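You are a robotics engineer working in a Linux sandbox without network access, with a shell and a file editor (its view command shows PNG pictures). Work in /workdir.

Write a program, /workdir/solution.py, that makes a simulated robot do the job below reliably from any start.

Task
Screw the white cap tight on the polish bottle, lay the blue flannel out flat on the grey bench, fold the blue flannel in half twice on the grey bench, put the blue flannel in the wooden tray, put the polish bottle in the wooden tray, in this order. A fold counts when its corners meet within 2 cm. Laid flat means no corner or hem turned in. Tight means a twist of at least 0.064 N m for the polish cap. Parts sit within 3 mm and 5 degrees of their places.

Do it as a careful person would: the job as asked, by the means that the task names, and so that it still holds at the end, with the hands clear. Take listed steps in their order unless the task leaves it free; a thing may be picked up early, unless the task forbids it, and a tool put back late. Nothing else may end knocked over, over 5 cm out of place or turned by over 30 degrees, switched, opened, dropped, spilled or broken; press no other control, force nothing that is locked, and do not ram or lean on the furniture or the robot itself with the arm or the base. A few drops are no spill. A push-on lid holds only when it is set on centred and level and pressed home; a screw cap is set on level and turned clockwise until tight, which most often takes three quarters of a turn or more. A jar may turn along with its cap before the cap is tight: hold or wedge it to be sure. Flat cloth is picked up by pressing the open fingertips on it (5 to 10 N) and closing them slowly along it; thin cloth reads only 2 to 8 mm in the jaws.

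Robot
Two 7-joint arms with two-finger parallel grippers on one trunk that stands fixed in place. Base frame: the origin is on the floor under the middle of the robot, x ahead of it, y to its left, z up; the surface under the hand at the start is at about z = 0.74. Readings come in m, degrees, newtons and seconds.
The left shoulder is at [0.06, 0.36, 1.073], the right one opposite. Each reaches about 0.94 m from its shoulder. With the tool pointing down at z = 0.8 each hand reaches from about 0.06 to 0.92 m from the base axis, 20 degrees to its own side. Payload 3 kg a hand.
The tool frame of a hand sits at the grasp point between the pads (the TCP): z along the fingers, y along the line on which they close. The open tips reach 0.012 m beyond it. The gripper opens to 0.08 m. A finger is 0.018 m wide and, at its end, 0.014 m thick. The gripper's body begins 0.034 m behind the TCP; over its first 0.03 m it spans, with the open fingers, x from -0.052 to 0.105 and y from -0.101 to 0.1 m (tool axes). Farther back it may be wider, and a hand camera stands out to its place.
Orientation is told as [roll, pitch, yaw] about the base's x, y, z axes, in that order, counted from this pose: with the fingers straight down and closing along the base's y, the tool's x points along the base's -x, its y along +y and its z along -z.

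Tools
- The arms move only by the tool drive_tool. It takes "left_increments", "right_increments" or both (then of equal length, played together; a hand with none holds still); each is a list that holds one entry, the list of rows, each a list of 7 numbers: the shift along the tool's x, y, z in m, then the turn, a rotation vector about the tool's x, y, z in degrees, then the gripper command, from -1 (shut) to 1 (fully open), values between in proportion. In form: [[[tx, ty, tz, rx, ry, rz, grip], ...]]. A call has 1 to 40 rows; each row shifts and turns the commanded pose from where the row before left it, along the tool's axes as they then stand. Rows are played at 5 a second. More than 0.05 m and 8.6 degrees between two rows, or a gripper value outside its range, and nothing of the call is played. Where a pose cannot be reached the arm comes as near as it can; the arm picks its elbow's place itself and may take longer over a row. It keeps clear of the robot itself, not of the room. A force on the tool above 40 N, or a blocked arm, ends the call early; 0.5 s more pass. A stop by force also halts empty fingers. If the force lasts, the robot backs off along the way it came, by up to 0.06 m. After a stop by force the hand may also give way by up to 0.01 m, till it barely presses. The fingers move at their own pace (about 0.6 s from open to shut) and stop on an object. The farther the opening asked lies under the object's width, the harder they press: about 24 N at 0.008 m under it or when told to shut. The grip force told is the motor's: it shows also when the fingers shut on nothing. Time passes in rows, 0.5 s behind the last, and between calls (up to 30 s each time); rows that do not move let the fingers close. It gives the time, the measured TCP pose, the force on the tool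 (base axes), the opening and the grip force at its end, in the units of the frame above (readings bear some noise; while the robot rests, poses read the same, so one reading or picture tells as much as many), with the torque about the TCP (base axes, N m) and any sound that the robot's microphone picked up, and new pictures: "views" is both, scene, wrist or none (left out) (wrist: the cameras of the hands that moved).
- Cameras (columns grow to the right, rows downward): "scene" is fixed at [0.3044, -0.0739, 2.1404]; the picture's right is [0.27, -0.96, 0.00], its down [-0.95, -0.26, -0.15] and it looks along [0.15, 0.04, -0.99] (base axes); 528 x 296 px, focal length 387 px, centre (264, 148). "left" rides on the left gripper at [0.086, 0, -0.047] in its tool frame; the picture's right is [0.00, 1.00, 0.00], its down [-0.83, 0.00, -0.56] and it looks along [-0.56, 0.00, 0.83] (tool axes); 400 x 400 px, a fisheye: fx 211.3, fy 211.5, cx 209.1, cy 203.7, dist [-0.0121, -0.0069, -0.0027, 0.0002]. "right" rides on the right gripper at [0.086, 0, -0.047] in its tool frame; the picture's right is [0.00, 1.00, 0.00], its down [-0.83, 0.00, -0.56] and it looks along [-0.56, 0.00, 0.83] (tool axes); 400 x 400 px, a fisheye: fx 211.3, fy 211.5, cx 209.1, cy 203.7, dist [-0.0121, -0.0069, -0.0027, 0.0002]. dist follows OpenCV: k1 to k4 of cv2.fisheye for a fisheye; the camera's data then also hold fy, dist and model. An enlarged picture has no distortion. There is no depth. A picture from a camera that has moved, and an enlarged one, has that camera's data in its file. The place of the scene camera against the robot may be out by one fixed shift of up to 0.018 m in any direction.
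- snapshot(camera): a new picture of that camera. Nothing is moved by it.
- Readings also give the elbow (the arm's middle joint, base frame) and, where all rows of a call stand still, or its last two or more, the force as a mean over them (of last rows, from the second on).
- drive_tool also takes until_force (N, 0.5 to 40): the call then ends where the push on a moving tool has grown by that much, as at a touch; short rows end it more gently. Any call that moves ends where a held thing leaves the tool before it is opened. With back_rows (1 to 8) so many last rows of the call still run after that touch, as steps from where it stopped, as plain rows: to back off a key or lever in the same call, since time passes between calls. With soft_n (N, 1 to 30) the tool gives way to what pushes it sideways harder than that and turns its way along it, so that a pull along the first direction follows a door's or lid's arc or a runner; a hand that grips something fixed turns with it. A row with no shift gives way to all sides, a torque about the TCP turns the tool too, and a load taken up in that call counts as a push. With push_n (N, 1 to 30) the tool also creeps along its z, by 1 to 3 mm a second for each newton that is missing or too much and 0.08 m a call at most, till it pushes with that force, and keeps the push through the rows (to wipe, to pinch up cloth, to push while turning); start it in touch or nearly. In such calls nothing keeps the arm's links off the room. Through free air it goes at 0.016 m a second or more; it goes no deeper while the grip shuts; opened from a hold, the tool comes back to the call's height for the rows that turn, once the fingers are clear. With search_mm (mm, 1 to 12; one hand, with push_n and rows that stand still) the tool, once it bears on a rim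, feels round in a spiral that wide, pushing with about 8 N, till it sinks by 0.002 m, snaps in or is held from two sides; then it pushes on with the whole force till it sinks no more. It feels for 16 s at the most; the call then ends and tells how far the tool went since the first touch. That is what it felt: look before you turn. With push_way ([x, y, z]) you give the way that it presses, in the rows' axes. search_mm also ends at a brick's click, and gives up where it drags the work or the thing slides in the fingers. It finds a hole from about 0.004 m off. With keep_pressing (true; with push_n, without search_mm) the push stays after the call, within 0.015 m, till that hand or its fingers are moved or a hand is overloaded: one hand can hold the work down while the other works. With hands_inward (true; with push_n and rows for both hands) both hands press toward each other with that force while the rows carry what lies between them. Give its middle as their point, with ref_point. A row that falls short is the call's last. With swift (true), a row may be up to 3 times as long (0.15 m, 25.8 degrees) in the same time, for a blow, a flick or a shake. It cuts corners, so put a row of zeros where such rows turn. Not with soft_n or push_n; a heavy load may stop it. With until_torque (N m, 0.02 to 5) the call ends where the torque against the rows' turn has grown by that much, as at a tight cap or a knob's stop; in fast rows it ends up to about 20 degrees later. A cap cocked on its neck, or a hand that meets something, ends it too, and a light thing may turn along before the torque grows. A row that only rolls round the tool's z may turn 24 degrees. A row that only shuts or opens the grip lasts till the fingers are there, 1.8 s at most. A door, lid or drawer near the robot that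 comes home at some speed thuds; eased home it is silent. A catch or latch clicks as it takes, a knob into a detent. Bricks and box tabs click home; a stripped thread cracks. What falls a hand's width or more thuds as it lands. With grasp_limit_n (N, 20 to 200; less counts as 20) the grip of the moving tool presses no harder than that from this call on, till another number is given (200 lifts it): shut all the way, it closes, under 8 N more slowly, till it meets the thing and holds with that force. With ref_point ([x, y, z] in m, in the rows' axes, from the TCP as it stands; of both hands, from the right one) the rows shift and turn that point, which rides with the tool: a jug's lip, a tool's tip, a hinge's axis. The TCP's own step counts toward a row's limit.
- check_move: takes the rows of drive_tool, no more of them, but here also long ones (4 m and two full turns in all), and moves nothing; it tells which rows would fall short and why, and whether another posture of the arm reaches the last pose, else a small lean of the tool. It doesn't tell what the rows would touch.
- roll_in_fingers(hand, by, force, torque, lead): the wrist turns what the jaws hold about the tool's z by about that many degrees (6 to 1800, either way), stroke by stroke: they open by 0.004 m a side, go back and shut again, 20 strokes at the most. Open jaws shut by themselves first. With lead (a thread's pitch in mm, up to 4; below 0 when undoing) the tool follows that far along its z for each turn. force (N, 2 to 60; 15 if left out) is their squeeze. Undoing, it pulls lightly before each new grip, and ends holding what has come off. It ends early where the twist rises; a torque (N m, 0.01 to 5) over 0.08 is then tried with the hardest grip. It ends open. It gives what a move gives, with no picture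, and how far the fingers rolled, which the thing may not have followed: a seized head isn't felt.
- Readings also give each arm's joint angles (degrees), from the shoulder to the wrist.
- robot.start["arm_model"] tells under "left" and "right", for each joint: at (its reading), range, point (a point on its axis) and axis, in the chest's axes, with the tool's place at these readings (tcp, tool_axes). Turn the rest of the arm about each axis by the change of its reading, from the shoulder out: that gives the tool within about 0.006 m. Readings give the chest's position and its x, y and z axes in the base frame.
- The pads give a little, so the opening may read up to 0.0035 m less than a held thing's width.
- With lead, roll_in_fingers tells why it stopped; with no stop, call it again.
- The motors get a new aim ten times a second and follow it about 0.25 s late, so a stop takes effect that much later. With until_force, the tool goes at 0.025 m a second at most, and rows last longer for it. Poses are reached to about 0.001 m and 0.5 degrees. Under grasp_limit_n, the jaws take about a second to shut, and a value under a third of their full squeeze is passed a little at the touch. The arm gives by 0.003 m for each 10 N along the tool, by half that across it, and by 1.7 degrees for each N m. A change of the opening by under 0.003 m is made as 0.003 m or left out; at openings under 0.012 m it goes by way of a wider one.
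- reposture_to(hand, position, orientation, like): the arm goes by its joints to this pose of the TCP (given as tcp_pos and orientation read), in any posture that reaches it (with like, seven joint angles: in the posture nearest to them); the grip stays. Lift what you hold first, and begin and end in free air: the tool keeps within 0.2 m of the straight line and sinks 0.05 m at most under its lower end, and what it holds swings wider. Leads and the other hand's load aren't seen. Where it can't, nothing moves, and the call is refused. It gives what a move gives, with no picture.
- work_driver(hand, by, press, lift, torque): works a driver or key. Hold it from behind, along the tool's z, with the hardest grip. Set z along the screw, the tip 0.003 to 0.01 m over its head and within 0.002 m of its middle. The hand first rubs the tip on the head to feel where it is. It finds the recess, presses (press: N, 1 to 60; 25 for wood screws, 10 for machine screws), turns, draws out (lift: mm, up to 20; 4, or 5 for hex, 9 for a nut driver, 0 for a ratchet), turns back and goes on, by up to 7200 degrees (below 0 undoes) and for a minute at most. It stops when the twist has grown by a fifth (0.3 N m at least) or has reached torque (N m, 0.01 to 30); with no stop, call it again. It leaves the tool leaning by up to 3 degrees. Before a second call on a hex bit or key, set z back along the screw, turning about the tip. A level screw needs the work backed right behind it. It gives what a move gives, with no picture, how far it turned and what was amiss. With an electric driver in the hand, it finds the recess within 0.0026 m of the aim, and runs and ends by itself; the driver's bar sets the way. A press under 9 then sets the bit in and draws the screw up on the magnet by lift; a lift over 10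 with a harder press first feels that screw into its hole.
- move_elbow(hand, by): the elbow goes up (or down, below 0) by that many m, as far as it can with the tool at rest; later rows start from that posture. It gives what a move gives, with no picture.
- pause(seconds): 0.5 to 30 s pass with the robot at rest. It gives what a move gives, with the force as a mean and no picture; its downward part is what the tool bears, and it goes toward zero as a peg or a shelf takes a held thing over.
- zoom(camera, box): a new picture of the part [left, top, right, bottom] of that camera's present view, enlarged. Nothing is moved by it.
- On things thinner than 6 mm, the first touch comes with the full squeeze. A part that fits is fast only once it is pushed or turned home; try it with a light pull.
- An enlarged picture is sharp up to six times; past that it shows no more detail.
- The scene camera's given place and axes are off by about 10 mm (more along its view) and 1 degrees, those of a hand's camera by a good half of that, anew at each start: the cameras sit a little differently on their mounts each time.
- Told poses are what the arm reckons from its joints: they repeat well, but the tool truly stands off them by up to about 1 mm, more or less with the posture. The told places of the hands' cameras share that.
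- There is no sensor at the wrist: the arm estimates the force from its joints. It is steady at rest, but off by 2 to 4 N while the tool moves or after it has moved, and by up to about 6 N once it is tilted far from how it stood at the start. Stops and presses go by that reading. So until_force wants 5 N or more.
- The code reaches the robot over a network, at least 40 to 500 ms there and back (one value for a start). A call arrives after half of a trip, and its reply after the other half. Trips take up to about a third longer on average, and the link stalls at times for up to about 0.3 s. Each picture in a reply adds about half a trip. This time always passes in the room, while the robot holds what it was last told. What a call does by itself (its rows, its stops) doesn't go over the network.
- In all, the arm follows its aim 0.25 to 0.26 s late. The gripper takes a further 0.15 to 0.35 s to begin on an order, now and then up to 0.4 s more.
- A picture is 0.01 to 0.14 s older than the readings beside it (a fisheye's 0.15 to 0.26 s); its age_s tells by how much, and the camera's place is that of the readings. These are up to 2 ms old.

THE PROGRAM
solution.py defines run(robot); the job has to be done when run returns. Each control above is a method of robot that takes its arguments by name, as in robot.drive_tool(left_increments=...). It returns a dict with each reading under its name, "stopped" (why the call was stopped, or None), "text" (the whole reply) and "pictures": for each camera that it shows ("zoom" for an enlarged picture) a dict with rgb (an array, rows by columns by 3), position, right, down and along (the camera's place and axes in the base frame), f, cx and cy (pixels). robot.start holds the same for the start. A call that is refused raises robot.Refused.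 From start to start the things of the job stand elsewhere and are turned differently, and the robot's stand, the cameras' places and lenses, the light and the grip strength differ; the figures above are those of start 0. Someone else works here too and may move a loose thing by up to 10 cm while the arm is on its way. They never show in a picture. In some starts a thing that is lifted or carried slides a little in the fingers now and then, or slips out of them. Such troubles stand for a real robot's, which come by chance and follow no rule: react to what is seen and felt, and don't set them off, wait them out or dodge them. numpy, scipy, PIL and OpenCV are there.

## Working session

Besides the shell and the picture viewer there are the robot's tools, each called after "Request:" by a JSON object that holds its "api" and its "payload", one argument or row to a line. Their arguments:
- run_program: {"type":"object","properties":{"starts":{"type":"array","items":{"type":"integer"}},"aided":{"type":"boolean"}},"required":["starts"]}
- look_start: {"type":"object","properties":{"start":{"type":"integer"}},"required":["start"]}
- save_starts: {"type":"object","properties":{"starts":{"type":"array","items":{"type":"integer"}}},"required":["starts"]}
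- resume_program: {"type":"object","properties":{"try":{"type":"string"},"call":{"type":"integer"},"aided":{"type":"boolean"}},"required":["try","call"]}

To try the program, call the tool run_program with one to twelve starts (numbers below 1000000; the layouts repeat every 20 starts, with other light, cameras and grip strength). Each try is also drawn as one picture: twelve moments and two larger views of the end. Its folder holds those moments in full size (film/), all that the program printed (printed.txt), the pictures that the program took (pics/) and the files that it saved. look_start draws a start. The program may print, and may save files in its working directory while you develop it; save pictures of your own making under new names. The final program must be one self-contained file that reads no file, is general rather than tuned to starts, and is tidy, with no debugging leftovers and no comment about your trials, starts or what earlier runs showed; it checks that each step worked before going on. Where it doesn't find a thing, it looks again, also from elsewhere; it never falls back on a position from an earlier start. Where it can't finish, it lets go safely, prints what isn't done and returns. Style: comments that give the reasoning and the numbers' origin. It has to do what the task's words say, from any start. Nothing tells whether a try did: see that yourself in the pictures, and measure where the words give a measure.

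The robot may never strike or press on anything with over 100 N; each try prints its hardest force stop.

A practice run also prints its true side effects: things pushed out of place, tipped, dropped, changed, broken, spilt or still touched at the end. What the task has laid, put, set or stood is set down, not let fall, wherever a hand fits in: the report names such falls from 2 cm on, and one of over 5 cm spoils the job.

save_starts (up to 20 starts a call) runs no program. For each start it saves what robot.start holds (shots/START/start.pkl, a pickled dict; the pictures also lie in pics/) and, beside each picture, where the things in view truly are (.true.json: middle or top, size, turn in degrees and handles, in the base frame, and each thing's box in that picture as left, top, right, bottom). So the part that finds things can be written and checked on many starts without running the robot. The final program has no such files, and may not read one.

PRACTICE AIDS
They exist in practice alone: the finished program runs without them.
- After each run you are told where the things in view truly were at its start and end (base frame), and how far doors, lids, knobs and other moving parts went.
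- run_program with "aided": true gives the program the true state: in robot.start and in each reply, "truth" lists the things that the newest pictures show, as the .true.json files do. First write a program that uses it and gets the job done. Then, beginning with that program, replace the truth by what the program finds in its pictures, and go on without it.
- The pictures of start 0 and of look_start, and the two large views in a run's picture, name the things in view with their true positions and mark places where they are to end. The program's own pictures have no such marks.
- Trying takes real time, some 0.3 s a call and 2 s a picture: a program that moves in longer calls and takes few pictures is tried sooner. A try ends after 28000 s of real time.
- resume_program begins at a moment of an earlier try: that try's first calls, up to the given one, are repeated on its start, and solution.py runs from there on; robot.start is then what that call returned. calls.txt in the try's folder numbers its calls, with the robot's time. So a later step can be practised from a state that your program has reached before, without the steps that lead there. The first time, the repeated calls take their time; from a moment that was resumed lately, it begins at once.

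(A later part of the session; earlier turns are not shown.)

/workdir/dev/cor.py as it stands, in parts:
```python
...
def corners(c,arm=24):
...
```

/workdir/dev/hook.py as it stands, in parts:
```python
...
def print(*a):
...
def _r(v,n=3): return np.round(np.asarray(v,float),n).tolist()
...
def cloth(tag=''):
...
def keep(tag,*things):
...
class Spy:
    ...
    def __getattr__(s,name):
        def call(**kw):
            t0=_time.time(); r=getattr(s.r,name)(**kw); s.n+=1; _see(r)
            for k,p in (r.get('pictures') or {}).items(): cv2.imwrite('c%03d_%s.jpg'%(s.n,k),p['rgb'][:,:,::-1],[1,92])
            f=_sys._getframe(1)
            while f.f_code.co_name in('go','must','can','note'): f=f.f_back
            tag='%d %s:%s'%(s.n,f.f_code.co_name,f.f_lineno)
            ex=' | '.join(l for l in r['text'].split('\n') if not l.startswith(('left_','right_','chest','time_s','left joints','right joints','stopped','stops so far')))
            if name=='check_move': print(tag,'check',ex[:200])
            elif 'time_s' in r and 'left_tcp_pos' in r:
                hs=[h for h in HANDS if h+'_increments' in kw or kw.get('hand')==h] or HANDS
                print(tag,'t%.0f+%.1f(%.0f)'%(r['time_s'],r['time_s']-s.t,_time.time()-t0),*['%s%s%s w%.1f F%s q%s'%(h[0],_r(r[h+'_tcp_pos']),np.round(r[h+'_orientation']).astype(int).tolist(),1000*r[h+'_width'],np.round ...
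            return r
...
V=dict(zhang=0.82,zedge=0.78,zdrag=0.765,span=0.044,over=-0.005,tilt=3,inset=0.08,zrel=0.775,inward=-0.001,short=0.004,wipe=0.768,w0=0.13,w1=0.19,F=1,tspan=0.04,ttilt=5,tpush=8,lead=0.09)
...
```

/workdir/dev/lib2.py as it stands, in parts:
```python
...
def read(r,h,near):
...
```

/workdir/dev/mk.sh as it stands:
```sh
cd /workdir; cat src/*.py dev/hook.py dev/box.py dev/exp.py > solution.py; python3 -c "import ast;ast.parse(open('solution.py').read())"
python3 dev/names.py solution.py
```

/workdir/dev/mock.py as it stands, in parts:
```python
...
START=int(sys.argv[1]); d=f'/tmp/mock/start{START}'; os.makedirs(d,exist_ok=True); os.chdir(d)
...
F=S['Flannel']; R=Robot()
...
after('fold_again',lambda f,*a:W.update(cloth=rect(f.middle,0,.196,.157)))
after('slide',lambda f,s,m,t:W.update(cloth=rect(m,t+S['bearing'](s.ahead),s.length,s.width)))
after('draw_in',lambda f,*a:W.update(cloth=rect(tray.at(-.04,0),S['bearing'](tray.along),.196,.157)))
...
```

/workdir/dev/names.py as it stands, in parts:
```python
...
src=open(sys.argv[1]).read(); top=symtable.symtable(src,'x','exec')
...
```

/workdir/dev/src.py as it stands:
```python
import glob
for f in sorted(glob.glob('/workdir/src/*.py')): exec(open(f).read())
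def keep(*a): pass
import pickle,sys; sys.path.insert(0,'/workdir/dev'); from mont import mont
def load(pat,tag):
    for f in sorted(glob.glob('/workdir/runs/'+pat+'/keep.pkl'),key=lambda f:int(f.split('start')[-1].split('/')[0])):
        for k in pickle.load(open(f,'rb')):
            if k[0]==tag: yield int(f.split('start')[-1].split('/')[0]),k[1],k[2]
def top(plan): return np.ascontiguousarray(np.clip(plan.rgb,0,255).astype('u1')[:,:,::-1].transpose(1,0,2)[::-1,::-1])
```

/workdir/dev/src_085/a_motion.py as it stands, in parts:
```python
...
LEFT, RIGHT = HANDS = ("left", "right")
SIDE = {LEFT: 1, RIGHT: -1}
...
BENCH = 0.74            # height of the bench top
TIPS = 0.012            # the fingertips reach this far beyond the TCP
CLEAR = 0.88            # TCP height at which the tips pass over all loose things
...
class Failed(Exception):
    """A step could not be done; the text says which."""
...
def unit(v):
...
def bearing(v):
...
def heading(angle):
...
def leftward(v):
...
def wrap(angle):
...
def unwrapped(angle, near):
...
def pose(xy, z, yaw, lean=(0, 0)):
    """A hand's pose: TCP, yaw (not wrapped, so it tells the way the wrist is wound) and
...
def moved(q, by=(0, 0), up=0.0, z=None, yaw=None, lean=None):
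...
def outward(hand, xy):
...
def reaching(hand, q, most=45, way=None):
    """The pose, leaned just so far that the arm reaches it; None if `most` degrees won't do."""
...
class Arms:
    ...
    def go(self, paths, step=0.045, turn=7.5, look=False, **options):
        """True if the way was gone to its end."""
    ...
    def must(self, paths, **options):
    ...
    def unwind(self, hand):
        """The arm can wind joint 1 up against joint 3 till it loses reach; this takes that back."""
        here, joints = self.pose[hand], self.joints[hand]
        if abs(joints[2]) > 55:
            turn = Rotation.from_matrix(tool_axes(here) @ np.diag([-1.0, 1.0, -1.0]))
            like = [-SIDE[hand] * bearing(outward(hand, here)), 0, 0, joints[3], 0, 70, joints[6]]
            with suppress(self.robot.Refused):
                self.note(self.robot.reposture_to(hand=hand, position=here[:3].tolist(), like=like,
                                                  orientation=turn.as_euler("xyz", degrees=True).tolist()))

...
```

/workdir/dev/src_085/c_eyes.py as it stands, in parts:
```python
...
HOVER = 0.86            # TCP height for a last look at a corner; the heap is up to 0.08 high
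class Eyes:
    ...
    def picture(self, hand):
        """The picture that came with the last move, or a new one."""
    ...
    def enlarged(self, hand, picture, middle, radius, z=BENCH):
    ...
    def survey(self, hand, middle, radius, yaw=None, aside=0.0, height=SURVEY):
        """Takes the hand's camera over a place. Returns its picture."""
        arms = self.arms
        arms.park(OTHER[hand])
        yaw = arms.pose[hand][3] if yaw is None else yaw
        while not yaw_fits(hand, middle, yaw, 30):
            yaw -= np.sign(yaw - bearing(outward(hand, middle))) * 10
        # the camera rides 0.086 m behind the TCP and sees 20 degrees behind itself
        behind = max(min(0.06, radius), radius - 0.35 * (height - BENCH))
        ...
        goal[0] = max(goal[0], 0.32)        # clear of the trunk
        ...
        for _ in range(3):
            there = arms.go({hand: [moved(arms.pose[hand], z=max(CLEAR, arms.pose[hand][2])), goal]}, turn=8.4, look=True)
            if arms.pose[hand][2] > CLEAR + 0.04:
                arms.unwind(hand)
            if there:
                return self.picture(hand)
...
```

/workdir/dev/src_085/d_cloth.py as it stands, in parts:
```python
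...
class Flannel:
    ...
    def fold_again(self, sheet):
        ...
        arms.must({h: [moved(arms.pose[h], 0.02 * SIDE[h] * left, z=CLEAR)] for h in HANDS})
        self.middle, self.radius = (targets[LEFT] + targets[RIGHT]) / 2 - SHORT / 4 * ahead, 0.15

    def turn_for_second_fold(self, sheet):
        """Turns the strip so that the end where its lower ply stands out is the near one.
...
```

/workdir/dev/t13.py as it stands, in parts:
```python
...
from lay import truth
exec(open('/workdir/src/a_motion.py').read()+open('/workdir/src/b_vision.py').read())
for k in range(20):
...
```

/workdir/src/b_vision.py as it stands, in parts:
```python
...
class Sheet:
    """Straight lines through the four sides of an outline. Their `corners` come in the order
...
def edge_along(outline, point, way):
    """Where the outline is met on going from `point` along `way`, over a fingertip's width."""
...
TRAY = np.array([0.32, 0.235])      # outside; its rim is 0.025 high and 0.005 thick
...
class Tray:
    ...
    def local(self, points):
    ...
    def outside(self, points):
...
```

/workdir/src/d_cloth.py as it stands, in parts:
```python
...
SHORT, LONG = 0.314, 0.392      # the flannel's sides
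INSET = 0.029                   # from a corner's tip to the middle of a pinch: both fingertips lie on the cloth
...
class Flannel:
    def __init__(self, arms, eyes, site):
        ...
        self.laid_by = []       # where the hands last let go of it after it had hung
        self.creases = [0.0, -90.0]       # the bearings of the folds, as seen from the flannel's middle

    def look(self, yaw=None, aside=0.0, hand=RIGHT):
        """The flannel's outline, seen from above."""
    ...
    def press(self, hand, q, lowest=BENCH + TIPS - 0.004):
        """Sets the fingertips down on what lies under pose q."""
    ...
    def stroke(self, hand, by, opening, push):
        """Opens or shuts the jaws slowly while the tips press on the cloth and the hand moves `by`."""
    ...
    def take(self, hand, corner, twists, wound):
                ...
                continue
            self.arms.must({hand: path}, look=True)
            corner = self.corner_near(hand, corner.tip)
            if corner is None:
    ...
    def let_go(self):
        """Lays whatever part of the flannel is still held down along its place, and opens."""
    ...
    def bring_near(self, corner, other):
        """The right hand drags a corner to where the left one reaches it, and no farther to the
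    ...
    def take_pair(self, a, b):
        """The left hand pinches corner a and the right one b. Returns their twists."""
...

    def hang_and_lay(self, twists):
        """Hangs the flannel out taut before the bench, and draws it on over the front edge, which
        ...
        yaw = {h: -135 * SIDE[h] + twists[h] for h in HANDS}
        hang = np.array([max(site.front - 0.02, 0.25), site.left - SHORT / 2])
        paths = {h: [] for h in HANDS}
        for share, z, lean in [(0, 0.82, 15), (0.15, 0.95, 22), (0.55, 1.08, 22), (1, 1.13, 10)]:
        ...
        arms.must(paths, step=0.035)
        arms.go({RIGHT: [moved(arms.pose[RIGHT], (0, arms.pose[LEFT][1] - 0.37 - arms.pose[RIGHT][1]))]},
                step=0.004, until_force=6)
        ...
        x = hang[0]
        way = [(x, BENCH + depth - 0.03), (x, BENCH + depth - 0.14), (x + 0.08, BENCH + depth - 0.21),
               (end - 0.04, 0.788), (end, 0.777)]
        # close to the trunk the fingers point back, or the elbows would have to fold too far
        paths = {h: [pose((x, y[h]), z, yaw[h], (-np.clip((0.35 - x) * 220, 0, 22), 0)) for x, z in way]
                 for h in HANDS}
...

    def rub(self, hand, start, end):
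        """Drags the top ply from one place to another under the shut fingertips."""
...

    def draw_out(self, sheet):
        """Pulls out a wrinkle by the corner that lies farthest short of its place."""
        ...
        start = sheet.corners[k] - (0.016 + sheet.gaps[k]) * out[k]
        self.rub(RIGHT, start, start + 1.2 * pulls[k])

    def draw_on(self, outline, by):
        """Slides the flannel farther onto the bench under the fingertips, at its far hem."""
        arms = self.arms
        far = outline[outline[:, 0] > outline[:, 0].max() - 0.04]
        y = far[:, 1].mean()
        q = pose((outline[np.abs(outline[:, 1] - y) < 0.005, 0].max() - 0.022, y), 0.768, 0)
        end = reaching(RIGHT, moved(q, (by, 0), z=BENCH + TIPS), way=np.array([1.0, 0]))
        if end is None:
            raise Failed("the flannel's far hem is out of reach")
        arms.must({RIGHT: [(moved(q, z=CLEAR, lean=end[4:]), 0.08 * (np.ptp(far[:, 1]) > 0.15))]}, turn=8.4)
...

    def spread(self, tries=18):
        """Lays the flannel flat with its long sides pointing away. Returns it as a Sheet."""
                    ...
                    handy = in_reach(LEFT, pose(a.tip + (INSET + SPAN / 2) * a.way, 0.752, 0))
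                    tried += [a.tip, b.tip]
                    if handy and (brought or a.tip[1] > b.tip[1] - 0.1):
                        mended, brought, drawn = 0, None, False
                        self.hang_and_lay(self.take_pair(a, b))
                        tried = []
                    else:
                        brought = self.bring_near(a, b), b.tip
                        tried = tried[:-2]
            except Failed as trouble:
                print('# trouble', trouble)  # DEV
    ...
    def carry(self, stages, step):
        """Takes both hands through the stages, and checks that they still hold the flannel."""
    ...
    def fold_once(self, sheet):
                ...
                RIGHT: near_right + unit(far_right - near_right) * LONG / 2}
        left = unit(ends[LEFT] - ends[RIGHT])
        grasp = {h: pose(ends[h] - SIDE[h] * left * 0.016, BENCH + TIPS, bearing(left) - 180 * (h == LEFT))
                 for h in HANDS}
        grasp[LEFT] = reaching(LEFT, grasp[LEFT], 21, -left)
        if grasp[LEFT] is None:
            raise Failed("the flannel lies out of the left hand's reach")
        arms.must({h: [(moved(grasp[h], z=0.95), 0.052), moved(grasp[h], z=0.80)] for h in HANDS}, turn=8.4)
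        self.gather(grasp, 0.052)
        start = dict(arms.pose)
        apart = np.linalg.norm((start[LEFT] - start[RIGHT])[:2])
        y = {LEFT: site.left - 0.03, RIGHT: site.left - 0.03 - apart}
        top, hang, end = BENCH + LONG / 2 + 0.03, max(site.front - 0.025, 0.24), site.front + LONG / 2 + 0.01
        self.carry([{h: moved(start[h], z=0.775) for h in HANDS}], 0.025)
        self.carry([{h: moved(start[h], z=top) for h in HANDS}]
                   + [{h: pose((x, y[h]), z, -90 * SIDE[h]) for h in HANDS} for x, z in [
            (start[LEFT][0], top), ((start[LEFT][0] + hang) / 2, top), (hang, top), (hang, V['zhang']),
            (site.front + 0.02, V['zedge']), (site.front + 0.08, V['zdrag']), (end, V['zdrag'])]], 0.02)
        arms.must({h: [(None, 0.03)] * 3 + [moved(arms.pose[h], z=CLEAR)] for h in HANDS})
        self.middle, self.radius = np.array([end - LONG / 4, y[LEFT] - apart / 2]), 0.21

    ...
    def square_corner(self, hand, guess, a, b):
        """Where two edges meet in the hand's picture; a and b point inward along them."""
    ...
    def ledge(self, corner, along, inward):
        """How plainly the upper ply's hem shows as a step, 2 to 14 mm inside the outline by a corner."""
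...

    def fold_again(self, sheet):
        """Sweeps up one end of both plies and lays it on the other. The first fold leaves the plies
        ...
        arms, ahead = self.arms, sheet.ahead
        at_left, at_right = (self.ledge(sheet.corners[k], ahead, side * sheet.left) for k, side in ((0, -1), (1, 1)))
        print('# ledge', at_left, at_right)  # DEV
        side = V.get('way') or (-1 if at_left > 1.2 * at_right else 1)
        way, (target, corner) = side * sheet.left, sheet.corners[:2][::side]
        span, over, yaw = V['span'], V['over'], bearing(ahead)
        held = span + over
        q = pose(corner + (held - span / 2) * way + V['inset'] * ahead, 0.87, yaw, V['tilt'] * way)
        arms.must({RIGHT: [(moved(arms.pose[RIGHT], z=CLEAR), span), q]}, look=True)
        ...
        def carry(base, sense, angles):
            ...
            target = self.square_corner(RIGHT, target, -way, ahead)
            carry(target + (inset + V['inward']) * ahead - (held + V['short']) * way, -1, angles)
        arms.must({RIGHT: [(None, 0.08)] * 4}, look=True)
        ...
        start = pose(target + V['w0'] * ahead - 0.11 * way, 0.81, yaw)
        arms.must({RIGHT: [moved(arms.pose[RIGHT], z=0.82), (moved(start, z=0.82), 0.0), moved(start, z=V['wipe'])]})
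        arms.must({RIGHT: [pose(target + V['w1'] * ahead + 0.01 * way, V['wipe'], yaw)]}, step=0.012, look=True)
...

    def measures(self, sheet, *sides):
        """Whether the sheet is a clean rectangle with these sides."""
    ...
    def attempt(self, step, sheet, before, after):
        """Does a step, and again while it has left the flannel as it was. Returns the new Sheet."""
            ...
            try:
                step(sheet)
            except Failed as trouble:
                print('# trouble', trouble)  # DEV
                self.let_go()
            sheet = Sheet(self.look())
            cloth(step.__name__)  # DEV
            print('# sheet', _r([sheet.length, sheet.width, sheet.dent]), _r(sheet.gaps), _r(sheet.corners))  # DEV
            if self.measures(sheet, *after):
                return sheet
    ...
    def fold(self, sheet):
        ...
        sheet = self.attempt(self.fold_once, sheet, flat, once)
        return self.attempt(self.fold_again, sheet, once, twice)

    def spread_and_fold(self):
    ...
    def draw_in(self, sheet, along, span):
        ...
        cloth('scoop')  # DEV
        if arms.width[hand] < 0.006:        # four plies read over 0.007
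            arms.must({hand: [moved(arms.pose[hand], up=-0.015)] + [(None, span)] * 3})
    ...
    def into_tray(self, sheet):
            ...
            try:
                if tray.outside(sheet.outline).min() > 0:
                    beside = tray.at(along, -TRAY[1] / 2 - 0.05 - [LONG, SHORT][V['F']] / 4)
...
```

```bash
cd /workdir; cat > /tmp/ed.py <<'E'
import re
s=open('/workdir/src/d_cloth.py').read()
old=open('/workdir/dev/src_085/d_cloth.py').read()
def rep(a,b,n=1):
    global s
    assert s.count(a)==n,(a,s.count(a)); s=s.replace(a,b)
# two-hand variant
two=old[old.index('    def fold_again(self, sheet):'):old.index('    def measures(self')].replace('def fold_again','def fold_two').replace("V['inset']","V['inset2']").replace("V['short']","V['short2']").replace("V['wipe']","V['wipe2']")
two=two.replace("- SHORT / 4 * ahead, 0.15\n","- SHORT / 4 * ahead, 0.15\n        self.creases = [bearing(SIDE[spine] * left), bearing(-ahead)]\n")
rep('    def measures(self',two+'    def measures(self')
rep("""        at_left, at_right = (self.ledge(sheet.corners[k], ahead, side * sheet.left) for k, side in ((0, -1), (1, 1)))
        print('# ledge', at_left, at_right)  # DEV
        side = V.get('way') or (-1 if at_left > 1.2 * at_right else 1)
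""","        side = -SIDE[self.spine]\n")
rep("""        return self.attempt(self.fold_again, sheet, once, twice)
""","""        at_left, at_right = (self.ledge(sheet.corners[k], sheet.ahead, side * sheet.left) for k, side in ((0, -1), (1, 1)))
        print('# ledge', at_left, at_right)  # DEV
        self.spine = LEFT if at_left > 1.2 * at_right else RIGHT
        if V['hands'] == 2:
            sheet = self.attempt(self.turn_for_second_fold, sheet, once, once)
        return self.attempt(self.fold_two if V['hands'] == 2 else self.fold_again, sheet, once, twice)
""")
rep("""# the bearings of the folds, as seen from the flannel's middle
""","""# the bearings of the folds, as seen from the flannel's middle
        self.cramped = 0
""")
rep("""            try:
                step(sheet)
            except Failed as trouble:
                print('# trouble', trouble)  # DEV
                self.let_go()
""","""            done = True
            try:
                step(sheet)
            except Failed as trouble:
                print('# trouble', trouble)  # DEV
                done = False
                self.let_go()
""")
rep("            if self.measures(sheet, *after):","            if done and self.measures(sheet, *after):")
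# unwinding
rep("""            self.arms.must({hand: path}, look=True)
            corner = self.corner_near""","""            self.arms.must({hand: path[:2]})
            self.arms.unwind(hand)
            self.arms.must({hand: path[2:]}, look=True)
            corner = self.corner_near""")
rep("""        arms.must({h: [(moved(grasp[h], z=0.95), 0.052), moved(grasp[h], z=0.80)] for h in HANDS}, turn=8.4)
        self.gather""","""        arms.must({h: [(moved(grasp[h], z=0.95), 0.052)] for h in HANDS}, turn=8.4)
        for hand in HANDS:
            arms.unwind(hand)
        self.gather""")
# keep off the right shoulder
rep("""        hang = np.array([max(site.front - 0.02, 0.25), site.left - SHORT / 2])
""","""        aside = self.off_the_shoulder()
        hang = np.array([max(site.front - 0.02, 0.25), site.left - SHORT / 2 + aside])
""")
rep("arms.pose[LEFT][1] - 0.37 - arms","arms.pose[LEFT][1] - 0.345 - arms")
rep("""        way = [(x, BENCH + depth - 0.03), (x, BENCH + depth - 0.14), (x + 0.08, BENCH + depth - 0.21),
               (end - 0.04, 0.788), (end, 0.777)]""","""        way = [(x, aside, BENCH + depth - 0.03), (x, aside, BENCH + depth - 0.14), (x + 0.08, 0, BENCH + depth - 0.21),
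               (end - 0.04, 0, 0.788), (end, 0, 0.777)]""")
rep("""pose((x, y[h]), z, yaw[h], (-np.clip((0.35 - x) * 220, 0, 22), 0)) for x, z in way]""","""pose((x, y[h] + by), z, yaw[h], (-np.clip((0.35 - x) * 220, 0, 22), 0)) for x, by, z in way]""")
rep("""    def hang_and_lay(self""","""    def off_the_shoulder(self):
        \"\"\"How far to the left the flannel must hang so that, close to the trunk, the left hand passes the right shoulder.\"\"\"
        return max(0, -0.17 - self.site.left) if self.site.front < 0.3 else 0

    def hang_and_lay(self""")
a=s.index("        self.carry([{h: moved(start[h], z=top)"); b=s.index("        arms.must({h: [(None, 0.03)] * 3")
s=s[:a]+"""        aside = self.off_the_shoulder()
        way = [(start[LEFT][0], 0, top), ((start[LEFT][0] + hang) / 2, aside, top), (hang, aside, top), (hang, 0, 0.82),
               (site.front + 0.02, 0, 0.78), (site.front + 0.08, 0, 0.765), (end, 0, 0.765)]
        self.carry([{h: moved(start[h], z=top) for h in HANDS}]
                   + [{h: pose((x, y[h] + by), z, -90 * SIDE[h]) for h in HANDS} for x, by, z in way], 0.02)
"""+s[b:]
# reach for the first fold
a=s.index("        left = unit(ends[LEFT] - ends[RIGHT])"); b=s.index("        arms.must({h: [(moved(grasp[h], z=0.95), 0.052)]")
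s=s[:a]+"""        left = unit(ends[LEFT] - ends[RIGHT])

        def grasp_at(hand, xy):
            q = pose(xy - SIDE[hand] * left * 0.016, BENCH + TIPS, bearing(left) - 180 * (hand == LEFT))
            # up to 11 degrees of lean keep the left camera over the tray's rim
            return reaching(hand, q, 11, -left) if hand == LEFT else q

        nearer = next((d for d in np.arange(0, 0.11, 0.01) if grasp_at(LEFT, ends[LEFT] - d * sheet.ahead) is not None), 0)
        if nearer:
            start = (near_left + near_right) / 2 + (nearer + 0.025) * sheet.ahead
            self.drag(start, -(nearer + 0.01) * sheet.ahead, 0.08)
            shifts = Sheet(self.look()).corners[:1:-1] - [far_left, far_right]
            print('# nearer', nearer, _r(shifts)); cloth('nearer')  # DEV
            ends = {h: ends[h] + shift for h, shift in zip(HANDS, shifts)}
            left = unit(ends[LEFT] - ends[RIGHT])
        grasp = {h: grasp_at(h, ends[h]) for h in HANDS}
        if grasp[LEFT] is None:
            raise Failed("the flannel lies out of the left hand's reach")
"""+s[b:]
# one drag for rub and draw_on
a=s.index("    def rub(self"); b=s.index("    def draw_out(self")
s=s[:a]+'''    def drag(self, start, by, opening=0.0, push=5):
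        """Drags the cloth under the right hand's fingertips. Open, they stand apart across the way."""
        arms = self.arms
        yaw = bearing(outward(RIGHT, start)) if opening == 0 else wrap(2 * bearing(by)) / 2
        leans = [reaching(RIGHT, pose(xy, BENCH + TIPS, yaw), 35, heading(yaw) if opening else None) for xy in (start, start + by)]
        if any(lean is None for lean in leans):
            raise Failed("a part of the flannel is out of reach")
        q = pose(start, 0.768, yaw, max((r[4:] for r in leans), key=np.linalg.norm))
        arms.must({RIGHT: [(moved(arms.pose[RIGHT], z=max(arms.pose[RIGHT][2], CLEAR)), opening), moved(q, z=CLEAR)]}, turn=8.4)
        self.press(RIGHT, q)
        arms.go({RIGHT: [None, moved(arms.pose[RIGHT], by)]}, step=0.008 if opening else 0.005, push_n=push)
        arms.must({RIGHT: [moved(arms.pose[RIGHT], z=HOVER)]})

    def draw_off_tray(self, outline, corner):
        """Drags the cloth next to a corner to the right, till a pinch there would clear the tray's rim."""
        tray = self.site.tray
        inner = outline + 0.012 * leftward((np.roll(outline, -5, 0) - np.roll(outline, 5, 0)).T / 0.01).T
        inner = inner[tray.outside(inner) > 0.025]
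        if len(inner) == 0:
            raise Failed("the flannel lies in the tray too soon")
        over = tray.local(corner.tip + INSET * corner.way)[1] + TRAY[1] / 2
        self.drag(inner[np.linalg.norm(inner - corner.tip, axis=1).argmin()], -min(over + 0.07, 0.15) * tray.across)

'''+s[b:]
rep("self.rub(RIGHT, start, start + 1.2 * pulls[k])","self.drag(start, 1.2 * pulls[k])")
a=s.index("    def draw_on(self"); b=s.index("    def spread(self")
s=s[:a]+'''    def draw_on(self, outline, by):
        """Slides the flannel farther onto the bench by its far hem, with the fingers clear of the tray."""
        far = outline[outline[:, 0] > outline[:, 0].max() - 0.04]
        y = min(far[:, 1].mean(), self.site.left - 0.06)
        start = edge_along(outline, np.array([self.site.front + 0.02, y]), np.array([1.0, 0])) - [0.022, 0]
        self.drag(start, np.array([by, 0]), 0.08 * (np.ptp(far[:, 1]) > 0.15), 7)
        self.laid_by = [xy + [by, 0] for xy in self.laid_by]

'''+s[b:]
rep("""                    tried += [a.tip, b.tip]
                    if handy and (brought or a.tip[1] > b.tip[1] - 0.1):
                        mended, brought, drawn = 0, None, False
                        self.hang_and_lay(self.take_pair(a, b))
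                        tried = []
                    else:
                        brought = self.bring_near(a, b), b.tip
                        tried = tried[:-2]
""","""                    # the fingers of a pinch reach 0.033 m from its middle
                    crowded = [c for c in (a, b) if self.site.tray.outside(c.tip + INSET * c.way) < 0.038]
                    tried += [a.tip, b.tip]
                    if crowded:
                        self.draw_off_tray(outline, crowded[0])
                        tried = tried[:-2]
                    elif handy and (brought or a.tip[1] > b.tip[1] - 0.1):
                        mended, brought, drawn = 0, None, False
                        self.hang_and_lay(self.take_pair(a, b))
                        tried = []
                    else:
                        brought = self.bring_near(a, b), b.tip
                        tried = tried[:-2]
""")
rep("if tray.outside(sheet.outline).min() > 0:","if tray.outside(sheet.outline).min() > -0.015:")
rep("        if arms.width[hand] < 0.006:        # four plies read over 0.007","        if arms.width[hand] < (0.006, 0.003)[V['F']]:        # four plies read over 0.007")
open('/workdir/src/d_cloth.py','w').write(s)
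s=open('/workdir/src/a_motion.py').read()
rep("        if abs(joints[2]) > 55:","        if abs(joints[2]) > 55 and here[2] > CLEAR + 0.04:        # on its way the tool may sink 0.05 m")
open('/workdir/src/a_motion.py','w').write(s)
s=open('/workdir/src/c_eyes.py').read()
rep("""            if arms.pose[hand][2] > CLEAR + 0.04:
                arms.unwind(hand)
""","            arms.unwind(hand)\n")
open('/workdir/src/c_eyes.py','w').write(s)
s=open('/workdir/dev/hook.py').read()
s=re.sub(r"V=dict\(.*\)","V=dict(span=0.044,over=-0.005,tilt=3,inset=0.08,zrel=0.775,inward=-0.001,short=0.004,wipe=0.768,w0=0.178,w1=0.178,F=1,tspan=0.04,ttilt=5,tpush=8,lead=0.09,hands=1,inset2=0.045,sinset=0.022,short2=0.006,wipe2=0.763,pitch=0)",s)
s=s.replace("            t0=_time.time(); r=","            if _time.time()-_T0>V.get('limit',1e9) and s.n>0: raise SystemExit('time limit')\n            t0=_time.time(); r=").replace("_L=[];","_T0=_time.time(); _L=[];")
open('/workdir/dev/hook.py','w').write(s)
E
python3 /tmp/ed.py; cat > dev/exp087.py <<'E'
def free_corner(F,sheet):
    way,ahead=(sg*heading(c+wrap(4*(bearing(sheet.ahead)-c))/4) for sg,c in ((-1,F.creases[1]),(1,F.creases[0])))
    return max(sheet.corners,key=lambda p:p@(way-ahead)),way,ahead
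def glance(F,sheet,tag):
    arms=F.arms; c,way,ahead=free_corner(F,sheet); d=unit(ahead-way)
    yaw=unwrapped(bearing(d),bearing(outward(RIGHT,c))+45)
    arms.must({RIGHT:[(moved(arms.pose[RIGHT],z=0.9),0.08),pose(c+0.03*d,0.87,yaw)]},look=True,turn=8.4)
    keep('glance',F.eyes.enlarged(RIGHT,F.eyes.picture(RIGHT),c+0.02*d,0.05),F.eyes.white[RIGHT],c,way,ahead,tag)
def overbend(F,sheet,a=0.013,w=(0.030,0.016,0.034),side=0.014):
    arms=F.arms; c,way,ahead=free_corner(F,sheet)
    yaw=bearing(outward(RIGHT,c))+45; yaw+=wrap(2*(bearing(ahead)-yaw))/2
    q=pose(c-(a+w[0]/2)*way+side*ahead,0.86,yaw)
    arms.must({RIGHT:[(moved(arms.pose[RIGHT],z=CLEAR),w[0]),q]},look=True,turn=8.4)
    c2=F.square_corner(RIGHT,c,-way,ahead)
    F.press(RIGHT,moved(q,c2-c,z=0.775))
    F.stroke(RIGHT,np.zeros(2),w[1],5)
    F.stroke(RIGHT,np.zeros(2),w[2],5)
    arms.must({RIGHT:[moved(arms.pose[RIGHT],z=0.86)]},look=True); cloth('bent')
_tray=Flannel.into_tray
def _into(F,sheet):
    try:
        glance(F,sheet,'fold'); overbend(F,sheet)
    except Failed as e: print('# trouble (bend)',e)
    return _tray(F,Sheet(F.look()))
Flannel.into_tray=_into
ORDER=[1020,1021,1022,1023,1024,1026,1027,1028,1029,1031,1033,1036]
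_k=ORDER.index(START) if START in ORDER else 0
V.update(hands=1+_k%2,limit=36*60)
V.update([dict(F=1,tspan=0.036,ttilt=5,lead=0.09),dict(F=0,tspan=0.048,lead=0.109)][_k//2%2]); print('# variant',V['hands'],V['F'])
E
cp dev/exp087.py dev/exp.py; sh dev/mk.sh; sed -i "s/^after('slide'/after('fold_two',lambda f,*a:W.update(cloth=rect(f.middle,0,.157,.196)))\nafter('drag',lambda f,st,by,*a:W.update(cloth=W['cloth']+by*(sys._getframe(2).f_code.co_name!='draw_on')))\nafter('slide'/" dev/mock.py; (for s in 1020 1021 1022 1023 1024 1026; do python3 dev/mock.py $s FAILED Not '# trouble' '# nearer' 2>&1 | tail -4; done) & (for s in 1027 1029 1031 1033 1036; do python3 dev/mock.py $s FAILED Not '# trouble' '# nearer' 2>&1 | tail -4; done); wait
```

```text
  File "solution.py", line 1109, in measure
    C = cloth('flat')[:, :2]; C = C[np.argsort([(bearing(p - C.mean(0)) - 90) % 360 for p in C])]  # DEV
        ~~~~~~~~~~~~~^^^^^^^
TypeError: 'NoneType' object is not subscriptable
  File "solution.py", line 1109, in measure
    C = cloth('flat')[:, :2]; C = C[np.argsort([(bearing(p - C.mean(0)) - 90) % 360 for p in C])]  # DEV
        ~~~~~~~~~~~~~^^^^^^^
TypeError: 'NoneType' object is not subscriptable
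  File "solution.py", line 1109, in measure
    C = cloth('flat')[:, :2]; C = C[np.argsort([(bearing(p - C.mean(0)) - 90) % 360 for p in C])]  # DEV
        ~~~~~~~~~~~~~^^^^^^^
TypeError: 'NoneType' object is not subscriptable
  File "solution.py", line 1109, in measure
    C = cloth('flat')[:, :2]; C = C[np.argsort([(bearing(p - C.mean(0)) - 90) % 360 for p in C])]  # DEV
        ~~~~~~~~~~~~~^^^^^^^
TypeError: 'NoneType' object is not subscriptable
  File "solution.py", line 1109, in measure
    C = cloth('flat')[:, :2]; C = C[np.argsort([(bearing(p - C.mean(0)) - 90) % 360 for p in C])]  # DEV
        ~~~~~~~~~~~~~^^^^^^^
TypeError: 'NoneType' object is not subscriptable
  File "solution.py", line 1109, in measure
    C = cloth('flat')[:, :2]; C = C[np.argsort([(bearing(p - C.mean(0)) - 90) % 360 for p in C])]  # DEV
        ~~~~~~~~~~~~~^^^^^^^
TypeError: 'NoneType' object is not subscriptable
  File "solution.py", line 1109, in measure
    C = cloth('flat')[:, :2]; C = C[np.argsort([(bearing(p - C.mean(0)) - 90) % 360 for p in C])]  # DEV
        ~~~~~~~~~~~~~^^^^^^^
TypeError: 'NoneType' object is not subscriptable
  File "solution.py", line 1109, in measure
    C = cloth('flat')[:, :2]; C = C[np.argsort([(bearing(p - C.mean(0)) - 90) % 360 for p in C])]  # DEV
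        ~~~~~~~~~~~~~^^^^^^^
TypeError: 'NoneType' object is not subscriptable
  File "solution.py", line 1109, in measure
    C = cloth('flat')[:, :2]; C = C[np.argsort([(bearing(p - C.mean(0)) - 90) % 360 for p in C])]  # DEV
        ~~~~~~~~~~~~~^^^^^^^
TypeError: 'NoneType' object is not subscriptable
1036 t=481
FAILED the flannel is not laid flat
Not done: lay the flannel flat; fold the flannel twice; put the flannel in the tray; put the bottle in the tray
  File "solution.py", line 1109, in measure
    C = cloth('flat')[:, :2]; C = C[np.argsort([(bearing(p - C.mean(0)) - 90) % 360 for p in C])]  # DEV
        ~~~~~~~~~~~~~^^^^^^^
TypeError: 'NoneType' object is not subscriptable
```

```bash
cd /workdir; cat >> dev/exp087.py <<'E'
_run=run
def run(robot):
    try: _run(Spy(robot))
    except SystemExit: print('FAILED time limit')
E
cp dev/exp087.py dev/exp.py; sh dev/mk.sh; (for s in 1020 1021 1022 1023 1024 1026; do python3 dev/mock.py $s FAILED Not '# trouble' '# nearer' 2>&1 | tail -4; done) & (for s in 1027 1029 1031 1033 1032; do python3 dev/mock.py $s FAILED Not '# trouble' '# nearer' 2>&1 | tail -4; done); wait; cat > /tmp/t.py <<'E'
exec(open('/workdir/dev/src.py').read())
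for x,y in ((.625,-.275),(.626,-.175),(.626,-.195),(.576,-.145)):
    for d in np.arange(0,0.11,0.01):
        q=reaching(LEFT,pose((x-d,y),.752,-90),11,np.array([0,-1.]))
        if q is not None: print(x,y,d,q); break
E
python3 /tmp/t.py
```

```text
1020 t=383

1027 t=420

1029 t=366

1021 t=429

1022 t=413

1031 t=439

1023 t=387

1033 t=375

1024 t=396

1032 t=425

1026 t=457

0.625 -0.275 0.06 [  0.565  -0.275   0.752 -90.      0.     -9.   ]
0.626 -0.175 0.0 [  0.626  -0.175   0.752 -90.      0.      0.   ]
0.626 -0.195 0.0 [  0.626  -0.195   0.752 -90.      0.     -2.   ]
0.576 -0.145 0.0 [  0.576  -0.145   0.752 -90.      0.      0.   ]
```

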